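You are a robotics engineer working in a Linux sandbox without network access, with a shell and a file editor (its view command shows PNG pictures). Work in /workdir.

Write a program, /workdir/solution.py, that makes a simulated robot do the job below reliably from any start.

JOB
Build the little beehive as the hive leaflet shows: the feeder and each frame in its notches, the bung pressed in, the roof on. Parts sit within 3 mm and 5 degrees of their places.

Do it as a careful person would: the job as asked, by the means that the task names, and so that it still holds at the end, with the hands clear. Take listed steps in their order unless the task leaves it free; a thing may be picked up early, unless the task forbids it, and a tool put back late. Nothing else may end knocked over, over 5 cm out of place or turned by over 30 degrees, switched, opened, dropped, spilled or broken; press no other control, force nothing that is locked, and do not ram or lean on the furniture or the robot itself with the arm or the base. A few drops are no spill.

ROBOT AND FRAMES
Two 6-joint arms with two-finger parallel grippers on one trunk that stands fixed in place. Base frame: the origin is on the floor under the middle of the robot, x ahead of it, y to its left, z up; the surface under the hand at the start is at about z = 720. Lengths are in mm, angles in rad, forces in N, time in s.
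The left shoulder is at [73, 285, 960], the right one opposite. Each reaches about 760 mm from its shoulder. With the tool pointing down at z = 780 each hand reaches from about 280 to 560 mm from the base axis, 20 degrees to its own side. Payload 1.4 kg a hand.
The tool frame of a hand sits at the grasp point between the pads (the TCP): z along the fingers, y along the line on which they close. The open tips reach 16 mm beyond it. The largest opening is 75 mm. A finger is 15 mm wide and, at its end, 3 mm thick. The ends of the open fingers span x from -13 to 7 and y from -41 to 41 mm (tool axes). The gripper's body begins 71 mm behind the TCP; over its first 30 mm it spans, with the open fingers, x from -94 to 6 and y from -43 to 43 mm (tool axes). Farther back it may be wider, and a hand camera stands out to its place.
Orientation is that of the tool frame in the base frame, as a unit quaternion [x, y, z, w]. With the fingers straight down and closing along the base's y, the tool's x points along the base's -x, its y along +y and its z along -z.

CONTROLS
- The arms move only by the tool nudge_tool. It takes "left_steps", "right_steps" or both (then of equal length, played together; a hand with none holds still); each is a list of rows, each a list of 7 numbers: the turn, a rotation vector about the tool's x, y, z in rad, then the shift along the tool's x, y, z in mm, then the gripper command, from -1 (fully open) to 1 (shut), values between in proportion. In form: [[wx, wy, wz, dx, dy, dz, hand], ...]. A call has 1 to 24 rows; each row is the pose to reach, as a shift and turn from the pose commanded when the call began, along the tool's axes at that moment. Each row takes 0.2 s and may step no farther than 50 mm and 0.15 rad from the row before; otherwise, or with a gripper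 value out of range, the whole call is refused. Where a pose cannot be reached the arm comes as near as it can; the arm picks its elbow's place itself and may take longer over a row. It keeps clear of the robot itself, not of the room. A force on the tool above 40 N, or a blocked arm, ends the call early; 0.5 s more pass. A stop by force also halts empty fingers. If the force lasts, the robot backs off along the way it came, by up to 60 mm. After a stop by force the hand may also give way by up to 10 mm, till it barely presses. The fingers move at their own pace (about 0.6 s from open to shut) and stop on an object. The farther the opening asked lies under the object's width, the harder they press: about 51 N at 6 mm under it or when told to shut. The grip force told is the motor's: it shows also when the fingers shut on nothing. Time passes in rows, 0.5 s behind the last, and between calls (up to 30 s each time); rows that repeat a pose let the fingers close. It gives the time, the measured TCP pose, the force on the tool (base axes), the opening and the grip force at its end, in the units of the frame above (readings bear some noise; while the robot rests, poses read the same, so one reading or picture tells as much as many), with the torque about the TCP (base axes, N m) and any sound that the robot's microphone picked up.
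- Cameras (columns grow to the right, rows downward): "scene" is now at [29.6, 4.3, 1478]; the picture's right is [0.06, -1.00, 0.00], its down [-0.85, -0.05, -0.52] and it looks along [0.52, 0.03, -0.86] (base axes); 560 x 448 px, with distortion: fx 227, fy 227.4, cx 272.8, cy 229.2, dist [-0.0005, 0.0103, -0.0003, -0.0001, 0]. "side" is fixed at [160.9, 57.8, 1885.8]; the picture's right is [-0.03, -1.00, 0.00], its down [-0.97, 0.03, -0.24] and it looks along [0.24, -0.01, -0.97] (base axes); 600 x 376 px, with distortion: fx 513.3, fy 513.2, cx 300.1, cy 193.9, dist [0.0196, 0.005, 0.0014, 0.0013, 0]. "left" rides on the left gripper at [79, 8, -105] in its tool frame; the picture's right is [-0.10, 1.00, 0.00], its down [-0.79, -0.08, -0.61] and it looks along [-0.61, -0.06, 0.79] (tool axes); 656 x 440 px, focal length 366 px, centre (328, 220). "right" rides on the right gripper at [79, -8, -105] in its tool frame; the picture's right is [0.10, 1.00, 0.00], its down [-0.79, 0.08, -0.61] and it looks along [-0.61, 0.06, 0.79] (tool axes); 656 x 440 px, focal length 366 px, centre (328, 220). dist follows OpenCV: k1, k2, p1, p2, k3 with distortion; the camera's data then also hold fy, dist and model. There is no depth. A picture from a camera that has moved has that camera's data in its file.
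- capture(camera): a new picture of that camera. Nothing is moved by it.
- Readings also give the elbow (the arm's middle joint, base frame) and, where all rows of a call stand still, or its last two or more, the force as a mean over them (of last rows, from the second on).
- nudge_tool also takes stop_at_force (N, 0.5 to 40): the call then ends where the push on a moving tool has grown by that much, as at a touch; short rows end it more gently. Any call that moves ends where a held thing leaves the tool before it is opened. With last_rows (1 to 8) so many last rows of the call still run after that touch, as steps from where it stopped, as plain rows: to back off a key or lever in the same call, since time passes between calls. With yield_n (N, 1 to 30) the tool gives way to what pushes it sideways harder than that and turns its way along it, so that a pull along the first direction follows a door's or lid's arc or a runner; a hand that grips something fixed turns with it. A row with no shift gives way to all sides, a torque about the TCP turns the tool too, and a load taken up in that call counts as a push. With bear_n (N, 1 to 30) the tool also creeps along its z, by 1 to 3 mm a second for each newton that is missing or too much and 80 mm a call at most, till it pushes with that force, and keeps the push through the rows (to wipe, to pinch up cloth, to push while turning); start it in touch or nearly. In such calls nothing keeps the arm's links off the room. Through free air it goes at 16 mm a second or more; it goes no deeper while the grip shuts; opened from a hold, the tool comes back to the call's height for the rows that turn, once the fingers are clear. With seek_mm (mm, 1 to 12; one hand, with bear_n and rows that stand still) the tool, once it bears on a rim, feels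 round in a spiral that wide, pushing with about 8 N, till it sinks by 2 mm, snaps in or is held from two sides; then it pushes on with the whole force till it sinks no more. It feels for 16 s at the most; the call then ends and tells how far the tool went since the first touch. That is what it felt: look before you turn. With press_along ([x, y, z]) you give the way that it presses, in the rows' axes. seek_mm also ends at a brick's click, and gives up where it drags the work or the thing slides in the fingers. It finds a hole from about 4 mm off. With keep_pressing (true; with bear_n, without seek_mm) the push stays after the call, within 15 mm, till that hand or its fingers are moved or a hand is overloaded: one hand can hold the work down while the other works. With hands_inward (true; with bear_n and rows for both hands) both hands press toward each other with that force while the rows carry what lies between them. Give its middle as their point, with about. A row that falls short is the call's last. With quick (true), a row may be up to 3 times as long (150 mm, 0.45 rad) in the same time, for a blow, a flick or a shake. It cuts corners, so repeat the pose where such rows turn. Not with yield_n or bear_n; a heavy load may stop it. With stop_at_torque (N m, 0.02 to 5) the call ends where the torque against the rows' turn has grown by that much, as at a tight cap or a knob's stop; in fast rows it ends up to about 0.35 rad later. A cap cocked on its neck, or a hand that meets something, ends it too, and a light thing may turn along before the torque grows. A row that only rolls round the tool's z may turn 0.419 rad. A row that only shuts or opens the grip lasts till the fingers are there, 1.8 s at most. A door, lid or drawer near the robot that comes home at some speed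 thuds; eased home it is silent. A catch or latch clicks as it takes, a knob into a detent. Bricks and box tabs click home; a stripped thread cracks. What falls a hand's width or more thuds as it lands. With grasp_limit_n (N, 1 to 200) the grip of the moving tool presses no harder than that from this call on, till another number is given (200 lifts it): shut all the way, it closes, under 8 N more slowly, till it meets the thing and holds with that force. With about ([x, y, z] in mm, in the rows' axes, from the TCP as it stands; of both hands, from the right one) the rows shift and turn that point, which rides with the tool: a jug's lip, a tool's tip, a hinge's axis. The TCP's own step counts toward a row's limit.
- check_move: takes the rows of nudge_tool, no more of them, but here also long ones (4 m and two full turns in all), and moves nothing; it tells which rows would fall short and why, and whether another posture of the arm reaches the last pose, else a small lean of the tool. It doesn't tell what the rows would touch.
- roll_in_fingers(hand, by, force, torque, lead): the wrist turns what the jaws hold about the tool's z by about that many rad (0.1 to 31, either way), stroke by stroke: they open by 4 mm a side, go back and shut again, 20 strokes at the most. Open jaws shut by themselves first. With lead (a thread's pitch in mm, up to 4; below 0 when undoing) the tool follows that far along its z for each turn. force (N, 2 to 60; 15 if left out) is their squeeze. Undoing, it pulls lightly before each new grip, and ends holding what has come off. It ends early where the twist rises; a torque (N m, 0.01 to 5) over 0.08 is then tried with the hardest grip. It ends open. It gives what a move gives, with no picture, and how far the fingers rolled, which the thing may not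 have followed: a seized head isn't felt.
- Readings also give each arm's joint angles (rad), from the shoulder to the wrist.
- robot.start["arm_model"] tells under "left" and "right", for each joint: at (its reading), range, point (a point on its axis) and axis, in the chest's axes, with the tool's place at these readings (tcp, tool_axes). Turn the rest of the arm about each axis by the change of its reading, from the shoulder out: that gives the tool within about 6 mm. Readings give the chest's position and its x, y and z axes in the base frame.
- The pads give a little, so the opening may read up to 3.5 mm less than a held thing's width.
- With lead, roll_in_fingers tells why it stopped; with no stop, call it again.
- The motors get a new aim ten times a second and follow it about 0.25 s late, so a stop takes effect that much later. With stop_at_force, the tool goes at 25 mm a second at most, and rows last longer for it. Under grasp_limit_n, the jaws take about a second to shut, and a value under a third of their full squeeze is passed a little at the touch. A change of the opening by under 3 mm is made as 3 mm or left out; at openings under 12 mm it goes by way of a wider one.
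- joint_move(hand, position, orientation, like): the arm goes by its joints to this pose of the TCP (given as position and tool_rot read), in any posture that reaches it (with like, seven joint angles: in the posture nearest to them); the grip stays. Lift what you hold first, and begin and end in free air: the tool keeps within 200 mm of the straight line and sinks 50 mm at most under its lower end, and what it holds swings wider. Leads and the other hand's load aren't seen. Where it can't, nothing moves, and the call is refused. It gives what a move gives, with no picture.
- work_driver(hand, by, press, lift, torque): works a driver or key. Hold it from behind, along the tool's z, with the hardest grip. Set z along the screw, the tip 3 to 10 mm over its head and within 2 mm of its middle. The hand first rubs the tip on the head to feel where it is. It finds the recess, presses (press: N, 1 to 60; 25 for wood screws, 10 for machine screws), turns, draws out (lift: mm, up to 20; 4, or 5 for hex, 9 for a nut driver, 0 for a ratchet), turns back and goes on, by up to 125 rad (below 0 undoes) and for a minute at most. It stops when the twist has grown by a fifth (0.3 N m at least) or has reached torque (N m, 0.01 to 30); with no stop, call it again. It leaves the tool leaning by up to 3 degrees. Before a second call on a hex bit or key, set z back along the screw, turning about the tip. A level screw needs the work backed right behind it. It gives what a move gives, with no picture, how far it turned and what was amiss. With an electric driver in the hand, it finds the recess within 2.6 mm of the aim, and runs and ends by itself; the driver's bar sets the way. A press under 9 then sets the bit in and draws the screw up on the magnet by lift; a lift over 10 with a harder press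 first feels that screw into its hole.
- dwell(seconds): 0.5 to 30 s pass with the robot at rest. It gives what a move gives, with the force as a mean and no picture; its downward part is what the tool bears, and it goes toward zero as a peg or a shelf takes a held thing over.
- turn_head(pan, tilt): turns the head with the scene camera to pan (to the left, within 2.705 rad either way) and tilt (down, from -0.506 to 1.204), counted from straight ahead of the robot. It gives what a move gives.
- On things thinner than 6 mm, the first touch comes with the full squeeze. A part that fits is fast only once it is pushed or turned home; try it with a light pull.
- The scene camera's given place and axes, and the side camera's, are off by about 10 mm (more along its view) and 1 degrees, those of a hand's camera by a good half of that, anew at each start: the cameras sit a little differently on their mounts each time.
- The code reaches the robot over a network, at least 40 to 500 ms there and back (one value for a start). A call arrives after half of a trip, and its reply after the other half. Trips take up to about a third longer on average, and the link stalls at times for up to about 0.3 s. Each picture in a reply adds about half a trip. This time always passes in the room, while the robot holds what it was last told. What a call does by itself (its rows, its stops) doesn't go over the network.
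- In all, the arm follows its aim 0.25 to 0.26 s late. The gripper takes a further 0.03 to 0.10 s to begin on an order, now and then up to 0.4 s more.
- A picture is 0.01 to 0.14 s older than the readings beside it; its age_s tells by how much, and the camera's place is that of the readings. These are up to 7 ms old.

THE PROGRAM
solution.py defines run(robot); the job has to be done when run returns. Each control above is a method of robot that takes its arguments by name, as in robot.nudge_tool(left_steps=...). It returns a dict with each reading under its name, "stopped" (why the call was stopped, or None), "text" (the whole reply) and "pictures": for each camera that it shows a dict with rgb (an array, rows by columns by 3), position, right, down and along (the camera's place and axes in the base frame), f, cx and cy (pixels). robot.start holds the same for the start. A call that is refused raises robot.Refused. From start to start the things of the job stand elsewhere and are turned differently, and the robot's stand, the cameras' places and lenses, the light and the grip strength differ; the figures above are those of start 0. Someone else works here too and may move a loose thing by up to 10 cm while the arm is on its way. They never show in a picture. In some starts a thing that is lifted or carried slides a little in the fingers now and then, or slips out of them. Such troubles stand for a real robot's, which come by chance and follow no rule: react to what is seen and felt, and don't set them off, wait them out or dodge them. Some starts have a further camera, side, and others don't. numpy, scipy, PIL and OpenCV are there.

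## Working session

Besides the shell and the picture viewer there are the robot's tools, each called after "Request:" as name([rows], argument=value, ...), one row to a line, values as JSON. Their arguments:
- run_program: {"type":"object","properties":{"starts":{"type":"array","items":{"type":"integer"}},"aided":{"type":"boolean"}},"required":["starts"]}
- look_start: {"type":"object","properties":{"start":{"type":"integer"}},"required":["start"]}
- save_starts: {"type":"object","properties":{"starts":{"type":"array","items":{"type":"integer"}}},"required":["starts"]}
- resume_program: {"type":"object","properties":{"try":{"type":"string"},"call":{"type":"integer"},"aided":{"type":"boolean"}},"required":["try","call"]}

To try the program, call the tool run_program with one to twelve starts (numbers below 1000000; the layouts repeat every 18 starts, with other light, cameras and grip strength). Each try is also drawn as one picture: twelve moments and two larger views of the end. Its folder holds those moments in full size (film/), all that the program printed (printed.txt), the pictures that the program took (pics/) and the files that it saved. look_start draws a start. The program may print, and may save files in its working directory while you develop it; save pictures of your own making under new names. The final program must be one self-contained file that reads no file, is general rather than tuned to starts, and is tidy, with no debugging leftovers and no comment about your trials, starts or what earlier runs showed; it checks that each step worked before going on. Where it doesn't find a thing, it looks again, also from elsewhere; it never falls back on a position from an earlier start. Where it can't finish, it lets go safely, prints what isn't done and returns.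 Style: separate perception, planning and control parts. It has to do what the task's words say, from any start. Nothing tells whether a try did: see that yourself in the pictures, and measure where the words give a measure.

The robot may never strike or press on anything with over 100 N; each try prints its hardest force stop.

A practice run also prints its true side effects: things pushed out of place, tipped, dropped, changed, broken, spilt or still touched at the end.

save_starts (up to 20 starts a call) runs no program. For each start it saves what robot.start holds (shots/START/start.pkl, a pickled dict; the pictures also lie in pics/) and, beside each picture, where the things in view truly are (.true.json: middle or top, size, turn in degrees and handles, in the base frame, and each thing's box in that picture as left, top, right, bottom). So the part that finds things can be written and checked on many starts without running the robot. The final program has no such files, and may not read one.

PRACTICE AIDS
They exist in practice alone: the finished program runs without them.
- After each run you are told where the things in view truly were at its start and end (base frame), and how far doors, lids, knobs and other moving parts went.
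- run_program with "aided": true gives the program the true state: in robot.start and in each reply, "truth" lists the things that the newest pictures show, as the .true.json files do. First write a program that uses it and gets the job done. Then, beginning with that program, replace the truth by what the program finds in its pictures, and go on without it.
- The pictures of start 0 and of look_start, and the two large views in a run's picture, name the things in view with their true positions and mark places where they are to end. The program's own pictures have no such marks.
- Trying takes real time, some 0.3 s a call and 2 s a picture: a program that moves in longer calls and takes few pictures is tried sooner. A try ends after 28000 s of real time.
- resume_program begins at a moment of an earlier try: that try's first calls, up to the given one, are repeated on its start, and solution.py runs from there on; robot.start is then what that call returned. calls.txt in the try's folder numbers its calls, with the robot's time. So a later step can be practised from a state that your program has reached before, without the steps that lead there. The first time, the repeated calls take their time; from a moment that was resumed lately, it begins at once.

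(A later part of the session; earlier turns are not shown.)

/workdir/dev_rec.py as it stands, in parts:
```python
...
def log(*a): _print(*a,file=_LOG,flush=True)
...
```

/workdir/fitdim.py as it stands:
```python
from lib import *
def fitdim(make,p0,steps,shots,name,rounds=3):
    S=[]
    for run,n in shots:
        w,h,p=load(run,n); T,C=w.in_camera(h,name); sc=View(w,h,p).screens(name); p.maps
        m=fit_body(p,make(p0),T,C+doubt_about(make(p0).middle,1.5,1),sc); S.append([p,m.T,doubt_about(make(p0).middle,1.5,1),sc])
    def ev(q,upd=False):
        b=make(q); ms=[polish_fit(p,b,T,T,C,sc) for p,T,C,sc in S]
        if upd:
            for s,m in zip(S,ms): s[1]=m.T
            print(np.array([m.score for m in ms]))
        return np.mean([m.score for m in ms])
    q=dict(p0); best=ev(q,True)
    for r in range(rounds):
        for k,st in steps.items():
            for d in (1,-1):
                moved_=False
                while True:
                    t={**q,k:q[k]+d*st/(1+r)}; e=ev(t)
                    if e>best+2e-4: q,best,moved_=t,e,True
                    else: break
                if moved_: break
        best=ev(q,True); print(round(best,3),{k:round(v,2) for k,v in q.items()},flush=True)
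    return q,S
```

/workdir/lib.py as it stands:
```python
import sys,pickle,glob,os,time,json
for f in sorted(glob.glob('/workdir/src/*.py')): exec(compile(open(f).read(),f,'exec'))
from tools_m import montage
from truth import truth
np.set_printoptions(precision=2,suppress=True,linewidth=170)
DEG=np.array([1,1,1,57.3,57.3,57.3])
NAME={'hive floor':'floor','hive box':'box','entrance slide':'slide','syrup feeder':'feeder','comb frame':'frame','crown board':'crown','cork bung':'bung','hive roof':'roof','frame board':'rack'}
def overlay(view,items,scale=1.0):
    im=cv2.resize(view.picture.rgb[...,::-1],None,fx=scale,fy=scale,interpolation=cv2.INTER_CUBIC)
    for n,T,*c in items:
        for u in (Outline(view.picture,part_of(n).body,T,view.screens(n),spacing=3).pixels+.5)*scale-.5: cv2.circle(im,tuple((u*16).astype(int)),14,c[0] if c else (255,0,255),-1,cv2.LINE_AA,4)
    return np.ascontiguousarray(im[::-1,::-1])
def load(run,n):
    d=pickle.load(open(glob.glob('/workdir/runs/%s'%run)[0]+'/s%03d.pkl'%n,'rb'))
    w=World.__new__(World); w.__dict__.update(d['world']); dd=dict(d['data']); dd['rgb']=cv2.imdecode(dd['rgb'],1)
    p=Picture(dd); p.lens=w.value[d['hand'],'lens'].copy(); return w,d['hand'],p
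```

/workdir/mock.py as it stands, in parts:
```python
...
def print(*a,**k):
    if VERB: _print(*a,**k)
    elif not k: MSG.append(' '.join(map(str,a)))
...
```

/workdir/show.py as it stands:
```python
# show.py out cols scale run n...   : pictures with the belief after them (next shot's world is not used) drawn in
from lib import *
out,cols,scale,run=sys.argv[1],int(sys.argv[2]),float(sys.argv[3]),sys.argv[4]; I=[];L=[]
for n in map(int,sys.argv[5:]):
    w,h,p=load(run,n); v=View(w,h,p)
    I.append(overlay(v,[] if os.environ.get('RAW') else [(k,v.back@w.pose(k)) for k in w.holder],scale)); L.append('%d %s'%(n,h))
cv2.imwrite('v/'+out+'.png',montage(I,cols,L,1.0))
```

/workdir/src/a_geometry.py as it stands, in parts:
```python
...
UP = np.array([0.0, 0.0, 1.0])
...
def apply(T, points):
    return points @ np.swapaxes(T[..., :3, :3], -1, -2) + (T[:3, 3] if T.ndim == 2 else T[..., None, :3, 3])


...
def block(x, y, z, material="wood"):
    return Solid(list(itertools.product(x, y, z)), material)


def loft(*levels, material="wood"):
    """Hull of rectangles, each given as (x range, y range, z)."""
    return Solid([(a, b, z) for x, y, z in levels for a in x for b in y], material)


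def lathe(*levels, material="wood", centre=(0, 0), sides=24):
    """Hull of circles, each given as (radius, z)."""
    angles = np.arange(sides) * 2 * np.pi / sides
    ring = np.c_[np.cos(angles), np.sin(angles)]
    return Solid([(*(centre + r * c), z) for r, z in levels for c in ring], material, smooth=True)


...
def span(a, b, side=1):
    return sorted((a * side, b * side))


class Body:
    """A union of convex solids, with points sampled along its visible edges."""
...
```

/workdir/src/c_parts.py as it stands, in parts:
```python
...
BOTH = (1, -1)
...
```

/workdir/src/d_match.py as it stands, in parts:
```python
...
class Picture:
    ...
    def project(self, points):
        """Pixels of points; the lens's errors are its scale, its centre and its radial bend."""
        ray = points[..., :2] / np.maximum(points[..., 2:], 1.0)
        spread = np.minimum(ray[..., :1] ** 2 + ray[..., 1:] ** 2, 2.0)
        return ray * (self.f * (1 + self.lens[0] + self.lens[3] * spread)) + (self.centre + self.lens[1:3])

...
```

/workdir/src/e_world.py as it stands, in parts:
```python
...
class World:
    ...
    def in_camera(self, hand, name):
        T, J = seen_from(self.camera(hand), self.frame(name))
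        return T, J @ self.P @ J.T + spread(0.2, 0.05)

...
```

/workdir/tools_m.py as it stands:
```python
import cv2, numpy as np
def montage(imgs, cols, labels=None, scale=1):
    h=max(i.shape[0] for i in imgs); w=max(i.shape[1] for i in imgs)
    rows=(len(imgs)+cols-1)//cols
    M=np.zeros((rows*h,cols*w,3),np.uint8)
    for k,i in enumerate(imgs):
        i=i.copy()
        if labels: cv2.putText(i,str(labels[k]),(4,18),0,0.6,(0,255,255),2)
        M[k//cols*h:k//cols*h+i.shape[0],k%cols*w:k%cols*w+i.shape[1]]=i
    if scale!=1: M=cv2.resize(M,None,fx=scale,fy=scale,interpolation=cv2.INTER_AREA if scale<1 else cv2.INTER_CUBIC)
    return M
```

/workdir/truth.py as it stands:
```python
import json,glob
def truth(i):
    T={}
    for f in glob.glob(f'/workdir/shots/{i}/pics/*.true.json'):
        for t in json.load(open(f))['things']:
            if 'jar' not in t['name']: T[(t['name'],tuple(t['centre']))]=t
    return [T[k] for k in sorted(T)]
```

View /workdir/v/a.png

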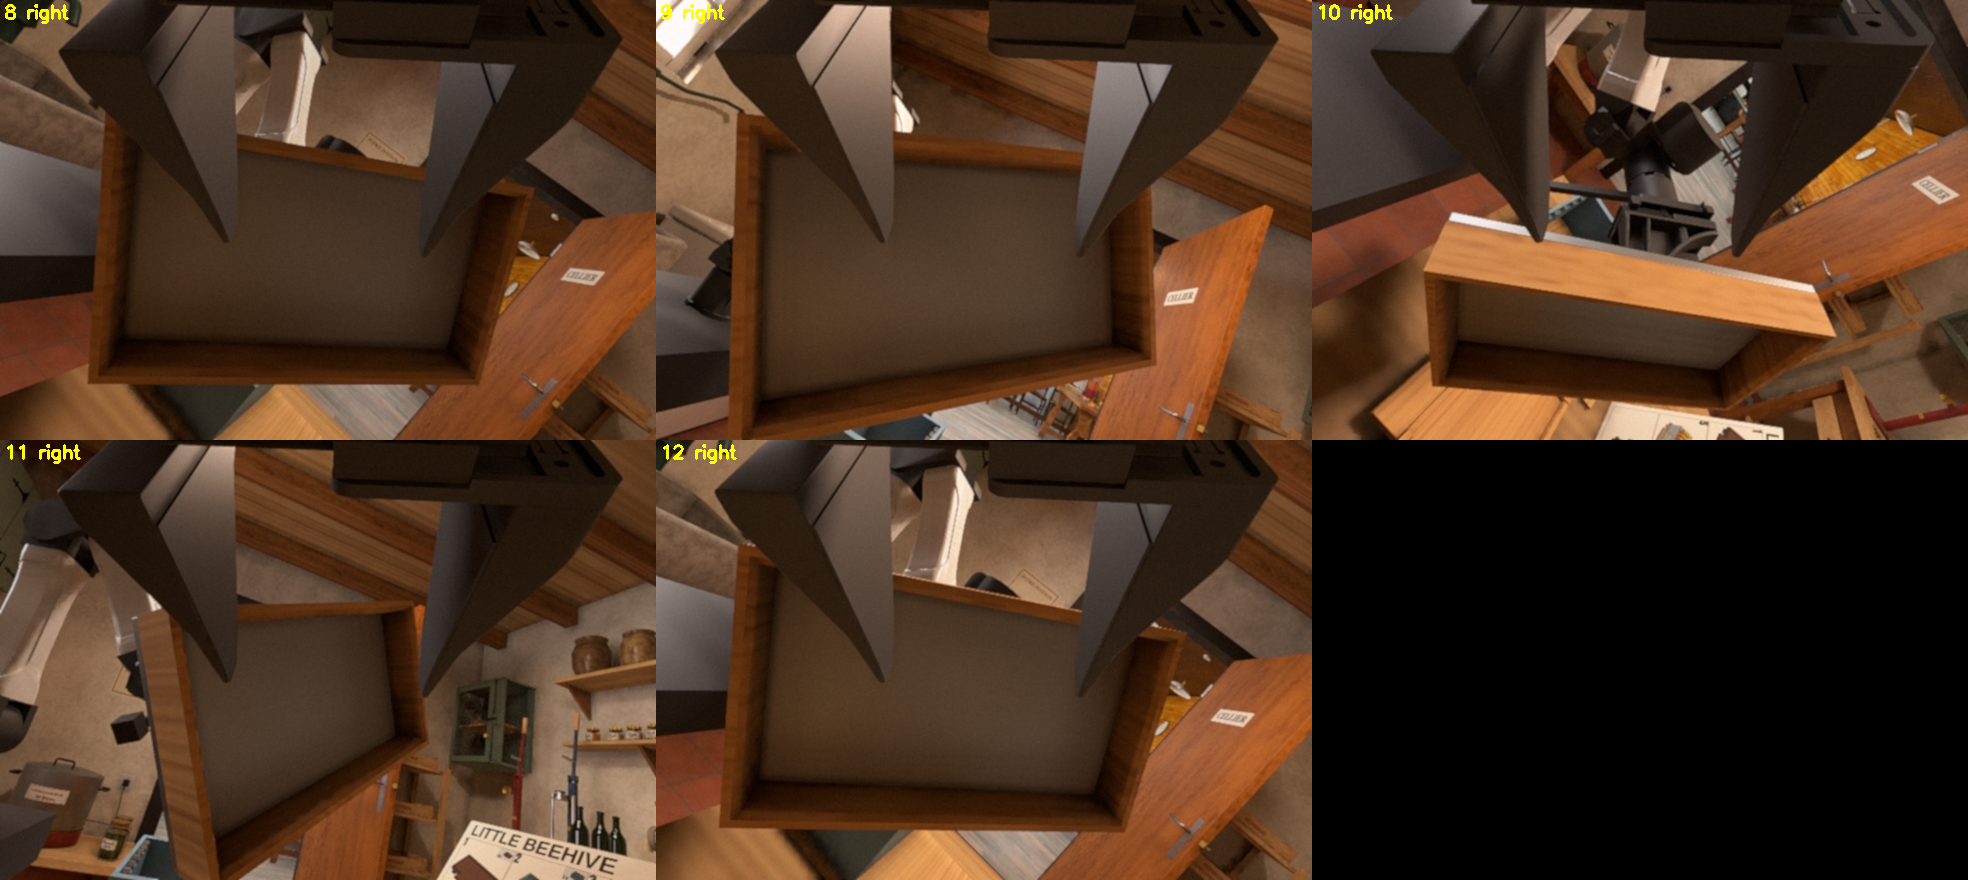

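```bash
cd /workdir && export OMP_NUM_THREADS=1 OPENBLAS_NUM_THREADS=1; cat > shots_of.py <<'EOF'
import re
def shots_of(run,name,nmin=60):
    out=[]; n=0
    for l in open(f'/workdir/runs/{run}/log.txt'):
        if l.startswith('shot'): n=int(l.split()[1])
        m=re.match(r'\s+see (.+?) (True|False) \S+ n(\d+)',l)
        if m and m[1]==name and int(m[3])>=nmin: out.append((run,n))
    return out
EOF
cat > t1.py <<'EOF'
from fitdim import *
from shots_of import *
def make(p):
    X0,Y0,t,h=p['X'],p['Y'],p['wall'],p['skirt']; c=p['ch']
    S=[block((-X0-p['over'],X0+p['over']),(-Y0-p['over'],Y0+p['over']),(h,p['top']),'metal'), block((-p['hx'],p['hx']),(-p['hy'],p['hy']),(p['top'],p['H']))]
    for s in BOTH:
        S+=[loft((span(X0-t+c,X0,s),(-Y0,Y0),0),(span(X0-t,X0,s),(-Y0,Y0),p['chh']),(span(X0-t,X0,s),(-Y0,Y0),h)),
            loft(((-X0,X0),span(Y0-t+c,Y0,s),0),((-X0,X0),span(Y0-t,Y0,s),p['chh']),((-X0,X0),span(Y0-t,Y0,s),h))]
    return Body(S)
sh=[('017_start16',n) for n in (5,6,8,9,10,11,12)]+shots_of('017_start3','roof')[1::2]+shots_of('017_start7','roof')[::2]
print(sh)
q,S=fitdim(make,dict(X=75.5,Y=131,wall=7,skirt=39,top=46,H=65.5,over=1,hx=7.1,hy=39,ch=2.5,chh=5),dict(skirt=1,top=1,H=1,X=.5,wall=1,ch=1,chh=2,over=.5,hx=.5,hy=1),sh,'roof',3)
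EOF
cat > t2.py <<'EOF'
from fitdim import *
from shots_of import *
def make(p):
    L=p['L']; return Body([lathe((p['R']-p['b0'],L),(p['R'],L+p['b0']+.01),(p['R'],p['H']-p['b']),(p['R']-p['b'],p['H'])),lathe((p['r0'],0),(p['r'],p['t']),(p['r'],L))],2.0)
sh=shots_of('017_start3','bung',18)+shots_of('017_start7','bung',18); print(len(sh))
for L in (9.7,7):
  q,S=fitdim(make,dict(L=L,R=16,H=23,b=.5,b0=.5,r0=10,r=12.5,t=3),dict(L=1,R=.4,b=.5,b0=.5,r0=1,r=.5,t=1),sh,'bung',2)
EOF
timeout 560 python t1.py > v/m0.txt 2>&1 & timeout 560 python t2.py > v/m1.txt 2>&1; wait; cat v/m0.txt v/m1.txt;  sed -n '/PLAN bung/,/PLAN roof/p' runs/017_start7/log.txt | cut -c1-150 | grep -v "   see"
```

```text
[('017_start16', 5), ('017_start16', 6), ('017_start16', 8), ('017_start16', 9), ('017_start16', 10), ('017_start16', 11), ('017_start16', 12), ('017_start3', 38), ('017_start3', 40), ('017_start3', 42), ('017_start3', 44), ('017_start3', 46), ('017_start7', 37), ('017_start7', 39), ('017_start7', 41), ('017_start7', 43), ('017_start7', 45)]
[0.76 0.76 0.66 0.66 0.6  0.53 0.65 0.77 0.76 0.74 0.78 0.78 0.81 0.78 0.8  0.8  0.85]
[0.65 0.77 0.7  0.7  0.61 0.6  0.72 0.81 0.85 0.82 0.84 0.82 0.83 0.77 0.8  0.82 0.9 ]
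0.765 {'X': 75.5, 'Y': 131, 'wall': 7, 'skirt': 37.0, 'top': 46, 'H': 66.5, 'over': 1.5, 'hx': 7.6, 'hy': 38.0, 'ch': 2.5, 'chh': 5}
[0.68 0.81 0.74 0.7  0.62 0.63 0.77 0.81 0.81 0.8  0.84 0.82 0.86 0.85 0.82 0.81 0.91]
0.781 {'X': 75.25, 'Y': 131, 'wall': 7.5, 'skirt': 37.5, 'top': 45.5, 'H': 66.5, 'over': 1.5, 'hx': 7.6, 'hy': 38.5, 'ch': 2.5, 'chh': 5}
[0.67 0.82 0.75 0.74 0.61 0.63 0.79 0.82 0.84 0.81 0.83 0.82 0.85 0.87 0.82 0.83 0.91]
0.788 {'X': 75.25, 'Y': 131, 'wall': 7.5, 'skirt': 36.83, 'top': 45.83, 'H': 66.5, 'over': 1.5, 'hx': 7.6, 'hy': 38.5, 'ch': 2.83, 'chh': 5}
20
[0.8  0.67 0.67 0.69 0.71 0.81 0.8  0.67 0.87 0.72 0.77 0.6  0.6  0.63 0.69 0.43 0.69 0.63 0.81 0.73]
[0.86 0.86 0.8  0.8  0.81 0.84 0.85 0.82 0.92 0.9  0.86 0.77 0.83 0.67 0.86 0.5  0.86 0.86 0.93 0.91]
0.825 {'L': 8.7, 'R': 16, 'H': 23, 'b': 0.0, 'b0': 0.5, 'r0': 10, 'r': 12.0, 't': 2.0}
[0.88 0.89 0.85 0.87 0.83 0.88 0.89 0.83 0.94 0.91 0.88 0.77 0.78 0.75 0.83 0.71 0.89 0.87 0.93 0.89]
0.853 {'L': 8.7, 'R': 16.2, 'H': 23, 'b': 0.0, 'b0': 0.75, 'r0': 10, 'r': 11.75, 't': 1.5}
[0.76 0.65 0.55 0.57 0.59 0.75 0.67 0.65 0.83 0.77 0.77 0.58 0.6  0.66 0.63 0.54 0.65 0.66 0.79 0.79]
[0.84 0.84 0.67 0.81 0.78 0.85 0.87 0.84 0.87 0.88 0.72 0.77 0.81 0.72 0.84 0.56 0.87 0.86 0.94 0.84]
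0.809 {'L': 9.0, 'R': 16.4, 'H': 23, 'b': 0.0, 'b0': 0.0, 'r0': 10, 'r': 12.5, 't': 2.0}
[0.89 0.87 0.64 0.89 0.78 0.88 0.92 0.81 0.91 0.87 0.87 0.78 0.8  0.8  0.85 0.73 0.89 0.85 0.94 0.86]
0.841 {'L': 9.5, 'R': 16.6, 'H': 23, 'b': 0.0, 'b0': 0.0, 'r0': 9.0, 'r': 12.25, 't': 2.0}
PLAN bung ['r w32 t20 a0 @[ 0.  0. 21.]']
  go right [ 244.4 -407.7  799.4] call 69
shot 25 right call 70 t 98 real 431 cpu 22 mem 183
  line_up [0.7 0.6] call 71
  line_up [1.  0.8] call 72
  fingers right 0 30.1 58.9 [-0.5, -1.1, 0.7]
shot 26 right call 75 t 103 real 457 cpu 23 mem 183
PLAN bung ['r w32 t20 a0 @[ 1.  3. 20.]']
  go right [463.7 -86.8 918.2] call 78
  go left [383.8   7.2 946.7] call 79
shot 27 right call 80 t 113 real 497 cpu 25 mem 183
shot 28 left call 81 t 113 real 501 cpu 25 mem 183
  line_up [ 2.9 -0.2] call 81
shot 29 right call 83 t 115 real 508 cpu 26 mem 183
shot 30 left call 84 t 115 real 512 cpu 26 mem 183
  line_up [ 0.3 -2. ] call 84
  feel True [1.2 1.7] [-0.6, 0.3, -0.5] call 85
  bear -0.15 [462.  -86.3 883.7] [-2.5, -1.5, -0.2] call 86
shot 31 right call 87 t 118 real 526 cpu 27 mem 183
shot 32 left call 88 t 118 real 531 cpu 27 mem 183
  misfit bung [1.4 2.2] sd [0.4 0.8 0.5 0.4 0.3 0.9] [  1.2 -81.2   0.4]
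  bear -1.2 [462.5 -84.4 883.6] [2.2, 1.4, 14.1] call 89
  bear -2.0 [462.  -84.  883.8] [0.7, 0.4, 19.7] call 90
  bear -2.0 [462.1 -84.5 883.9] [-0.3, 0.6, 19.9] call 91
  bear -2.7 [459.9 -85.4 880.1] [-1.8, -0.9, 24.2] call 92
  NOTE 93  ['heard: snap'] [-1.1, 0.2, 0.7] [1.5, 1.9, 24.2]
  bear -2.7 [459.8 -84.7 879.5] [1.5, 1.9, 24.2] call 93
  bear -0.15 [462.  -84.8 882. ] [2.9, 1.5, 2.2] call 94
shot 33 right call 95 t 127 real 594 cpu 28 mem 183
shot 34 left call 96 t 127 real 602 cpu 28 mem 183
  misfit bung [1.4 1.3] sd [0.4 0.8 0.5 0.4 0.3 0.9] [  1.1 -81.   -0.6]
  bear 0.0 [461.3 -84.3 881.6] [0.1, 0.1, 0.3] call 97
  fingers right 46 45.8 0.0 [1.7, 1.1, 1.3]
shot 35 right call 100 t 132 real 626 cpu 29 mem 183
shot 36 left call 101 t 132 real 629 cpu 29 mem 183
  misfit bung [0.7 1.9] sd [0.3 0.3 0.2 0.4 0.4 1.3] [  0.8 -82.1  -0. ]
PLAN roof ['l w14 t34 a0 @[ 0.  0. 57.]']
```

```bash
cd /workdir && export OMP_NUM_THREADS=1 OPENBLAS_NUM_THREADS=1; cat > t1.py <<'EOF'
from fitdim import *
from shots_of import *
def make(p):
    t=p['t']
    solids = [block((-p['X'], p['X']), (-p['Y'], p['Y']), (0, t), "ply"), block((-p['bx'], p['bx']), (-p['mw'],p['mw']), (t, p['H'])),
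              *[block((-p['bx'], p['bx']), (y - p['bw'], y + p['bw']), (t, p['H'])) for y in (-p['by'], p['by'])]]
    angles = np.linspace(0, 2 * np.pi, 25)
    ring = np.c_[p['r'] * np.cos(angles), p['hy'] + p['r'] * np.sin(angles), np.full(25, t)]
    return Body(solids,4.0,[(a, b, UP, UP) for a, b in zip(ring, ring[1:])])
sh=shots_of('017_start3','crown',200)[:11]+shots_of('017_start7','crown',200)[:11]; print(len(sh))
q,S=fitdim(make,dict(t=8,X=66.2,Y=122,bx=65.7,mw=6.7,bw=6.7,by=115,H=25.3,r=13,hy=-82),dict(t=1,H=1,X=.5,bx=.5,mw=.5,bw=.5,by=.5,r=.5,hy=.6),sh,'crown',2)
EOF
timeout 560 python t1.py > v/m0.txt 2>&1; cat v/m0.txt; python - <<'EOF'
from lib import *
I=[]
for run,n in (('017_start3',26),('017_start3',28),('017_start3',35),('017_start3',36),('017_start7',28),('017_start7',30),('017_start7',35),('017_start7',36)):
    w,h,p=load(run,n); c=p.project(apply(w.in_camera(h,'bung')[0],np.array([0,0,8.]))); x,y=c.astype(int); im=np.pad(p.rgb,((80,80),(80,80),(0,0)))[y+10:y+150,x+10:x+150]
    I.append(cv2.resize(np.ascontiguousarray(im[::-1,::-1,::-1]),None,fx=3,fy=3,interpolation=cv2.INTER_CUBIC))
cv2.imwrite('v/a.png',montage(I,4))
EOF
```

```text
22
[0.73 0.77 0.72 0.73 0.7  0.75 0.71 0.73 0.74 0.71 0.78 0.7  0.7  0.75 0.71 0.83 0.73 0.81 0.72 0.82 0.72 0.82]
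[0.72 0.77 0.72 0.73 0.7  0.74 0.7  0.73 0.74 0.71 0.78 0.7  0.7  0.74 0.71 0.83 0.73 0.81 0.72 0.82 0.72 0.82]
0.743 {'t': 8, 'X': 66.2, 'Y': 122, 'bx': 65.7, 'mw': 6.7, 'bw': 6.7, 'by': 115, 'H': 25.3, 'r': 13, 'hy': -82}
[0.72 0.77 0.73 0.73 0.72 0.75 0.71 0.74 0.74 0.71 0.78 0.7  0.7  0.75 0.71 0.83 0.73 0.81 0.72 0.82 0.71 0.82]
0.745 {'t': 8, 'X': 65.95, 'Y': 122, 'bx': 65.7, 'mw': 6.7, 'bw': 6.7, 'by': 115, 'H': 25.3, 'r': 13, 'hy': -82}
```

View /workdir/v/a.png

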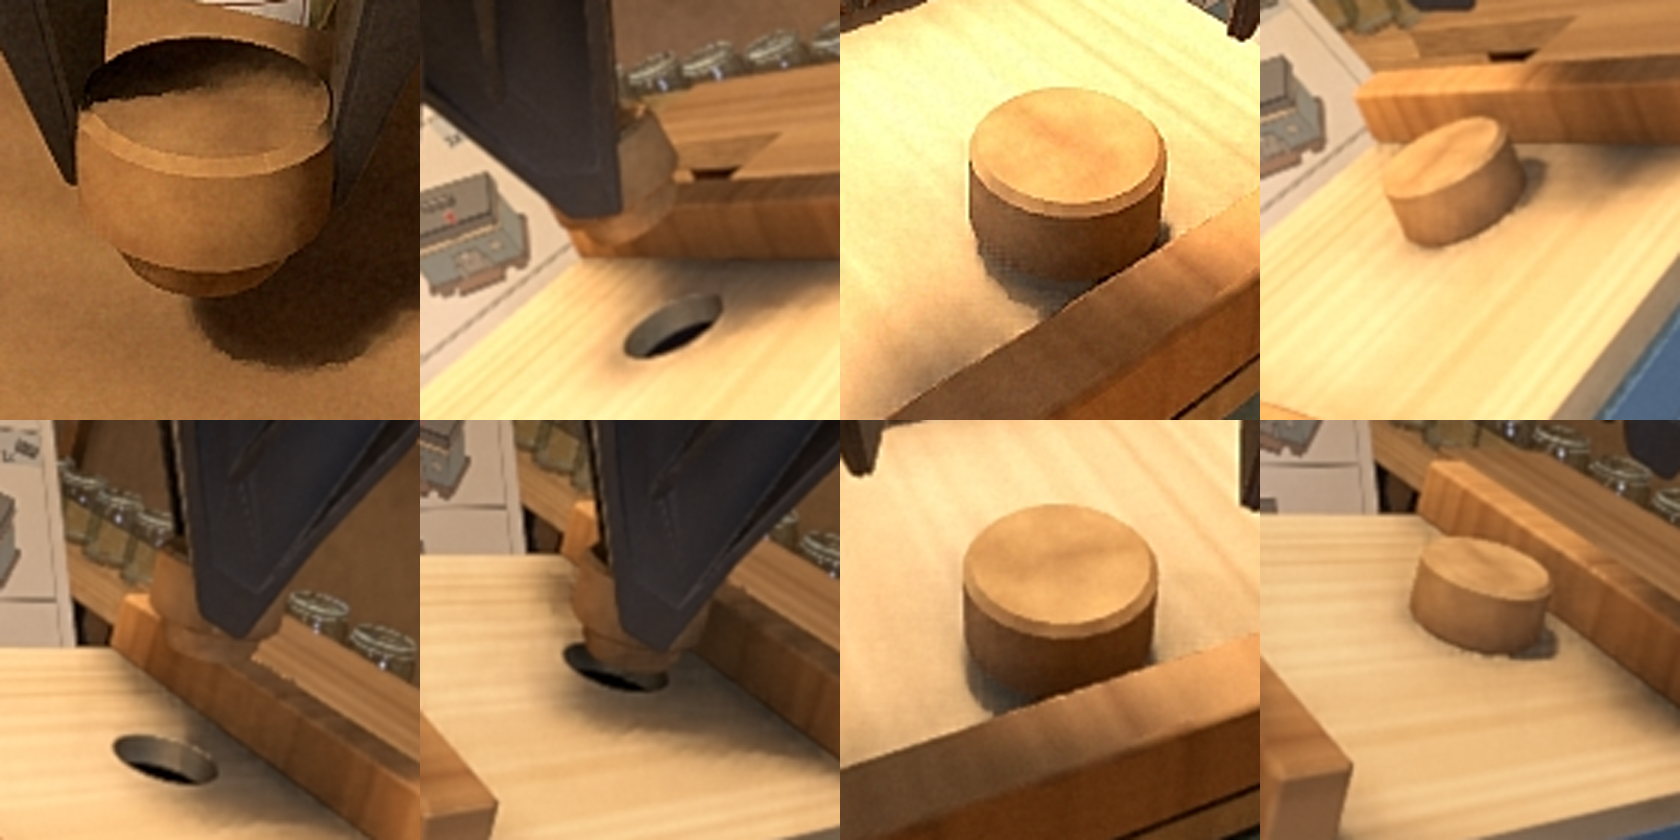

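```bash
cd /workdir && export OMP_NUM_THREADS=1 OPENBLAS_NUM_THREADS=1; cat > t2.py <<'EOF'
from fitdim import *
from shots_of import *
def make(p):
    L=p['L']; return Body([lathe((p['R'],L),(p['R'],p['H']-p['b']),(p['R']-p['b'],p['H'])),lathe((p['r']-1.5,0),(p['r'],1.5),(p['r'],L))],2.0)
sh=shots_of('017_start3','bung',18)+shots_of('017_start7','bung',18); print(len(sh))
for b,H in ((1.5,23),(0,21.6)):
  q,S=fitdim(make,dict(L=7,R=16.2,H=H,b=b,r=11.8),dict(H=.5,R=.3,r=.4),sh,'bung',2)
EOF
timeout 560 python t2.py; for s in 0 11; do sed -n '/PLAN slide/,$p' runs/017_start$s/log.txt | cut -c1-150 | head -48; done
```

```text
20
[0.81 0.74 0.61 0.74 0.72 0.69 0.88 0.88 0.94 0.77 0.88 0.7  0.76 0.65 0.72 0.66 0.86 0.87 0.91 0.84]
[0.81 0.76 0.62 0.75 0.75 0.76 0.91 0.89 0.95 0.75 0.85 0.73 0.79 0.75 0.69 0.53 0.87 0.88 0.93 0.81]
0.789 {'L': 7, 'R': 16.2, 'H': 23.5, 'b': 1.5, 'r': 11.8}
[0.81 0.8  0.65 0.89 0.75 0.79 0.91 0.89 0.94 0.79 0.85 0.74 0.78 0.69 0.67 0.48 0.88 0.87 0.94 0.83]
0.798 {'L': 7, 'R': 16.2, 'H': 23.75, 'b': 1.5, 'r': 11.8}
[0.82 0.74 0.63 0.71 0.63 0.73 0.86 0.83 0.96 0.89 0.89 0.64 0.7  0.61 0.72 0.66 0.85 0.87 0.96 0.88]
[0.84 0.74 0.62 0.74 0.68 0.71 0.89 0.83 0.96 0.9  0.88 0.63 0.71 0.65 0.71 0.59 0.86 0.87 0.96 0.91]
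0.784 {'L': 7, 'R': 16.2, 'H': 21.6, 'b': 0, 'r': 12.2}
[0.84 0.71 0.65 0.74 0.65 0.76 0.9  0.83 0.95 0.91 0.88 0.66 0.71 0.67 0.74 0.57 0.88 0.87 0.97 0.93]
0.79 {'L': 7, 'R': 16.35, 'H': 21.85, 'b': 0, 'r': 12.2}
PLAN slide ['r~ w66 t52 a0 @[ 3.  0. 38.]', 'l w18 t73 a0 @[-11.   0.  66.]']
  go left [ 192.6  506.4 1222. ] call 94
  go right [ 559.9 -433.4  800.2] call 95
shot 34 right call 96 t 138 real 657 cpu 30 mem 177
   see slide True 0.75 n166 [-14.3  17.6   5.8   0.2   0.9  -0.1]
  line_up [2.1 0. ] call 100
  line_up [1.2 0.7] call 103
  fingers right 0 64.7 51.3 [2.4, 0.7, 1.2]
shot 35 right call 106 t 150 real 700 cpu 30 mem 177
   see slide True 0.72 n151 [-1.  -0.1 -0.7 -0.2 -0.6  0.7]
PLAN slide ['r~ w66 t53 a0 @[ 5. -0. 38.]', 'l w18 t73 a0 @[-11.   0.  66.]']
  go right [ 407.9  -17.9 1037.2] call 108
shot 36 right call 109 t 157 real 732 cpu 32 mem 177
   see slide True 0.69/0.85 n162 [-20.1   0.3  -2.1   0.2  14.3  -0. ]
  go left [ 347.7   40.  1084. ] call 110
shot 37 left call 111 t 162 real 755 cpu 32 mem 177
   see rack True 0.64 n328 [-7.8 -2.   3.7 -0.3 -1.4 -0.8]
   see slide False 0.24/0.28/0.37 n155 [-4.1  2.8 22.4  0.8 -1.9 -0. ]
PRINT the slide is not seen in the other hand
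  go left [ 191.5  506.6 1223.4] call 112
  fingers right 0 64.7 51.0 [1.8, -0.5, 1.0]
PLAN slide ['r~ w66 t42 a0 @[15. -0. 45.]', 'l w18 t73 a0 @[-11.   0.  66.]']
  go right [ 408.5  -26.2 1043.4] call 114
shot 38 right call 115 t 171 real 789 cpu 33 mem 177
   see slide True 0.86 n162 [ 0.   0.1 -0.5  0.1 -0.  -0. ]
  go left [ 351.8   45.9 1067.4] call 116
shot 39 left call 117 t 176 real 810 cpu 34 mem 177
   see slide False 0.21/0.28/0.38 n147 [ 3.7  5.5 26.4  0.6 -4.1  0.3]
PRINT the slide is not seen in the other hand
  go left [ 195.5  510.2 1220.9] call 118
  fingers right 0 64.7 51.6 [1.3, 0.0, 0.0]
PLAN slide ['r~ w66 t42 a0 @[15. -0. 46.]', 'l w18 t73 a0 @[-11.   0.  66.]']
  go right [ 406.2  -26.9 1042.7] call 120
shot 40 right call 121 t 184 real 845 cpu 35 mem 177
   see slide True 0.86 n162 [-0.   0.   0.2  0.  -0.  -0. ]
  go left [ 350.7   42.  1068.3] call 122
shot 41 left call 123 t 189 real 867 cpu 35 mem 177
   see slide False 0.25/0.29/0.33 n201 [-23.4   5.4  17.6   0.2  17.1   0.1]
PRINT the slide is not seen in the other hand
  go left [ 196.4  507.9 1222.8] call 124
  fingers right 0 64.7 50.6 [1.4, 0.2, 0.3]
PLAN slide ['r~ w66 t42 a0 @[15. -0. 46.]', 'l w18 t73 a0 @[-11.   0.  66.]']
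  go right [ 406.5  -26.8 1043.2] call 126
shot 42 right call 127 t 198 real 901 cpu 37 mem 177
   see slide True 0.85 n162 [-0.   0.   0.1  0.1  0.   0. ]
  go left [ 351.2   45.2 1069.7] call 128
shot 43 left call 129 t 203 real 923 cpu 37 mem 177
   see slide False 0.32/0.30/0.36 n169 [-0.8  5.3  5.5 -0.1 -0.7  0.5]
PLAN slide ['r~ w66 t90 a0 @[ 3.  0. 28.]', 'l w18 t44 a0 @[-12.   0.  66.]']
  go left [ 193.6  502.5 1225.2] call 43
  go right [ 367.3 -481.8  816.5] call 45
shot 15 right call 46 t 76 real 305 cpu 16 mem 176
   see rack True 0.63 n280 [ 0.3 -2.9  0.9 -0.2  0.1  0.2]
   see slide True 0.90 n155 [ 1.   3.6  1.5  0.8 -0.1 -0.3]
  line_up [1.3 0.7] call 47
PRINT the right fingers met something on their way to the slide
  go right [ 297.8 -300.4 1238.6] call 50
PLAN slide ['r~ w66 t90 a0 @[ 3.  0. 28.]', 'l w18 t44 a0 @[-12.   0.  66.]']
  go right [ 368.8 -484.1  817.3] call 51
shot 16 right call 52 t 89 real 350 cpu 17 mem 176
   see rack True 0.65 n269 [-0.6 -0.   0.3  0.  -0.   0.3]
   see slide True 0.92 n154 [ 0.  -0.1  0.  -0.1 -0.1 -0. ]
  line_up [0.5 0.1] call 53
PRINT the right fingers met something on their way to the slide
  go right [ 296.2 -302.1 1237.6] call 56
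PLAN slide ['r~ w66 t90 a0 @[ 3.  0. 28.]', 'l w18 t44 a0 @[-12.   0.  66.]']
  go right [ 369.4 -484.   816.2] call 57
shot 17 right call 58 t 101 real 393 cpu 18 mem 176
   see rack True 0.68 n264 [-0.4 -0.2 -0.1 -0.1 -0.   0.2]
   see slide True 0.90 n155 [ 0.4 -0.  -0.5  0.1 -0.2  0.1]
  line_up [1.3 0.5] call 59
PRINT the right fingers met something on their way to the slide
  go right [ 297.8 -301.3 1237.8] call 62
PLAN slide ['r~ w66 t90 a0 @[ 3.  0. 28.]', 'l w18 t44 a0 @[-12.   0.  66.]']
  go right [ 370.6 -485.   817.8] call 63
shot 18 right call 64 t 113 real 442 cpu 20 mem 176
   see rack True 0.66 n261 [-0.3  0.1  0.2 -0.1  0.   0.2]
   see slide True 0.92 n156 [-0.4 -0.   0.1 -0.1  0.2 -0.1]
  line_up [1.3 0.2] call 65
PRINT the right fingers met something on their way to the slide
PRINT Not done: slide
  go right [ 296.9 -301.6 1238.9] call 68
```

```bash
cd /workdir && export OMP_NUM_THREADS=1 OPENBLAS_NUM_THREADS=1; python show.py b 3 1.0 017_start11 15 16 18;  python show.py a 3 1.0 017_start0 34 35 36 37 38 39; python -c "
import cv2,numpy as np
cv2.imwrite('v/a.png',np.vstack([cv2.imread('v/a.png'),cv2.imread('v/b.png')]))"; sed -n '/^4[5-9] /p;/^5[0-5] /p' runs/017_start11/trace.txt; grep -n "PLAN box" -A70 runs/017_start0/log.txt | grep -v "shot\|   see" | head -60
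```

```text
45 r 7 t76.1 [ 367.4 -478.8  814.6] lead [-1.  -0.9 -1.3] [ 0.   0.4 -0.5] F [-1.8  1.1  0.7] w 75.1 0.0 
47 r 2 t78.0 [ 378.1 -483.1  786.8] lead [ 0.   0.1 -1.8] [-0.3  0.2  0.1] F [-1.7  0.1 -0.3] w 75.1 0.0 
48 r 5 t79.7 [ 381.5 -482.5  771. ] lead [  0.1   1.6 -10.7] [ 0.1  0.7 -0.2] F [-6.3 -0.7  6.7] w 74.8 0.3 
49 r 4 t81.1 [ 368.9 -483.2  824.2] lead [ 0.4 -1.9  3. ] [-0.3 -0.2  0.1] F [-0.1  0.1 -1.8] w 75.1 0.2 
50 r 14 t84.7 [ 301.2 -293.4 1234.3] lead [-1.1 -0.4  0.7] [ 0.1  0.  -0.3] F [-0.9 -1.7  0. ] w 75.1 0.1 
51 r 14 t88.6 [ 370.3 -483.6  817.3] lead [-1.4 -0.  -3.8] [0.2 0.2 0.3] F [ 0.2 -0.2  0.5] w 75.1 0.0 
53 r 2 t90.4 [ 376.8 -482.7  786.1] lead [-0.7  1.3 -3.2] [ 0.2  0.3 -0.2] F [-0.4  0.1  1. ] w 75.1 0.1 
54 r 5 t92.1 [ 381.2 -482.1  771. ] lead [  1.    1.2 -11.2] [ 0.1  0.2 -0.2] F [-5.7  0.8  8. ] w 75.1 0.1 
55 r 4 t93.6 [ 370.2 -483.3  823.5] lead [-0.8 -1.5  2.9] [-0.1 -0.5  0. ] F [ 1.4 -0.4 -0.7] w 75.1 0.1 
20:PLAN box ['l w13 t0 a0 @[-60.   0.  68.]']
21-  go left [334.9 400.8 856.3] call 13
25-  line_up [0.6 1.4] call 15
26-  line_up [ 0.4 -1.9] call 18
27-  fingers left 0 13.7 50.5 [0.9, 0.3, 1.0]
30:PLAN box ['l w13 t0 a0 @[-60.  -1.  65.]']
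31-  go left [456.7  44.1 855.8] call 23
32-  go right [332.8 -61.4 891.4] call 24
39-  line_up [ 2.6 -0.1] call 27
46-  line_up [1.3 0.6] call 32
47-  feel True [3.  2.5] [-0.2, -1.5, -2.5] call 33
48-  bear -0.15 [453.1  49.3 823.8] [1.9, -1.1, 3.3] call 34
55-  misfit box [1.  5.2] sd [0.3 0.3 0.3 0.1 0.1 0.1] [ 0.6  0.8 33.5]
62-  line_up [1.1 0.7] call 39
63-  feel True [1.3 4.3] [6.4, -6.4, -2.2] call 40
64-  bear -0.15 [455.5  49.4 827. ] [6.5, -6.6, 0.9] call 41
71-  misfit box [0.3 3.1] sd [0.3 0.3 0.3 0.1 0.1 0.1] [ 0.1 -0.3 32.8]
78-  line_up [ 1.6 -0.8] call 50
79-  feel True [2.  2.2] [-8.6, 5.2, -2.9] call 51
80-  bear -0.15 [455.8  50.1 826.2] [0.2, -2.0, 1.7] call 52
87-  misfit box [0.6 2.1] sd [0.3 0.3 0.2 0.1 0.1 0.1] [ 0.4  0.2 31.6]
88-  bear 0.0 [455.   51.8 825.1] [-1.3, 1.3, -1.0] call 55
89-  fingers left 42 41.7 0.0 [-1.8, 0.2, 0.1]
96-  misfit box [ 2.9 -0.4] sd [0.5 0.4 0.2 0.1 0.1 0.1] [ 1.2  1.7 27.2]
97:PLAN box ['l w13 t11 a0 @[-60.   0.  69.]']
98-  go left [462.   63.8 881.4] call 61
101:PLAN box ['l w13 t11 a0 @[-60.   0.  69.]']
102-  go left [452.3  61.8 879.9] call 63
105-  line_up [ 1.7 -2.1] call 65
106-  line_up [ 1.6 -0.1] call 70
107-  fingers left 0 13.7 51.4 [-0.2, 1.1, 0.5]
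110:PLAN box ['l w13 t12 a0 @[-60.  -0.  69.]']
111-  go left [455.6  49.4 860.4] call 74
112-  go right [330.6 -63.5 888.2] call 75
119-  line_up [ 2.4 -1.2] call 78
126-  line_up [1.3 1.1] call 84
127-  feel True [1.  3.3] [3.3, -2.9, -4.2] call 85
128-  bear -0.15 [451.7  50.2 828. ] [4.6, -3.3, 1.9] call 86
135-  misfit box [0.3 0.6] sd [0.3 0.3 0.2 0.1 0.1 0.1] [-0.1 -0.3 30.5]
136-  bear 0.0 [451.6  52.8 826.6] [-3.5, 2.5, -2.3] call 89
137-  fingers left 42 41.7 0.0 [-1.4, 1.1, -0.3]
144-  misfit box [ 2.  -0.6] sd [0.4 0.3 0.2 0.1 0.1 0.1] [ 0.7  0.6 27.1]
145-PLAN slide ['r~ w66 t52 a0 @[ 3.  0. 38.]', 'l w18 t73 a0 @[-11.   0.  66.]']
146-  go left [ 192.6  506.4 1222. ] call 94
147-  go right [ 559.9 -433.4  800.2] call 95
150-  line_up [2.1 0. ] call 100
151-  line_up [1.2 0.7] call 103
152-  fingers right 0 64.7 51.3 [2.4, 0.7, 1.2]
155-PLAN slide ['r~ w66 t53 a0 @[ 5. -0. 38.]', 'l w18 t73 a0 @[-11.   0.  66.]']
156-  go right [ 407.9  -17.9 1037.2] call 108
159-  go left [ 347.7   40.  1084. ] call 110
163-PRINT the slide is not seen in the other hand
164-  go left [ 191.5  506.6 1223.4] call 112
165-  fingers right 0 64.7 51.0 [1.8, -0.5, 1.0]
166-PLAN slide ['r~ w66 t42 a0 @[15. -0. 45.]', 'l w18 t73 a0 @[-11.   0.  66.]']
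167-  go right [ 408.5  -26.2 1043.4] call 114
170-  go left [ 351.8   45.9 1067.4] call 116
173-PRINT the slide is not seen in the other hand
174-  go left [ 195.5  510.2 1220.9] call 118
175-  fingers right 0 64.7 51.6 [1.3, 0.0, 0.0]
```

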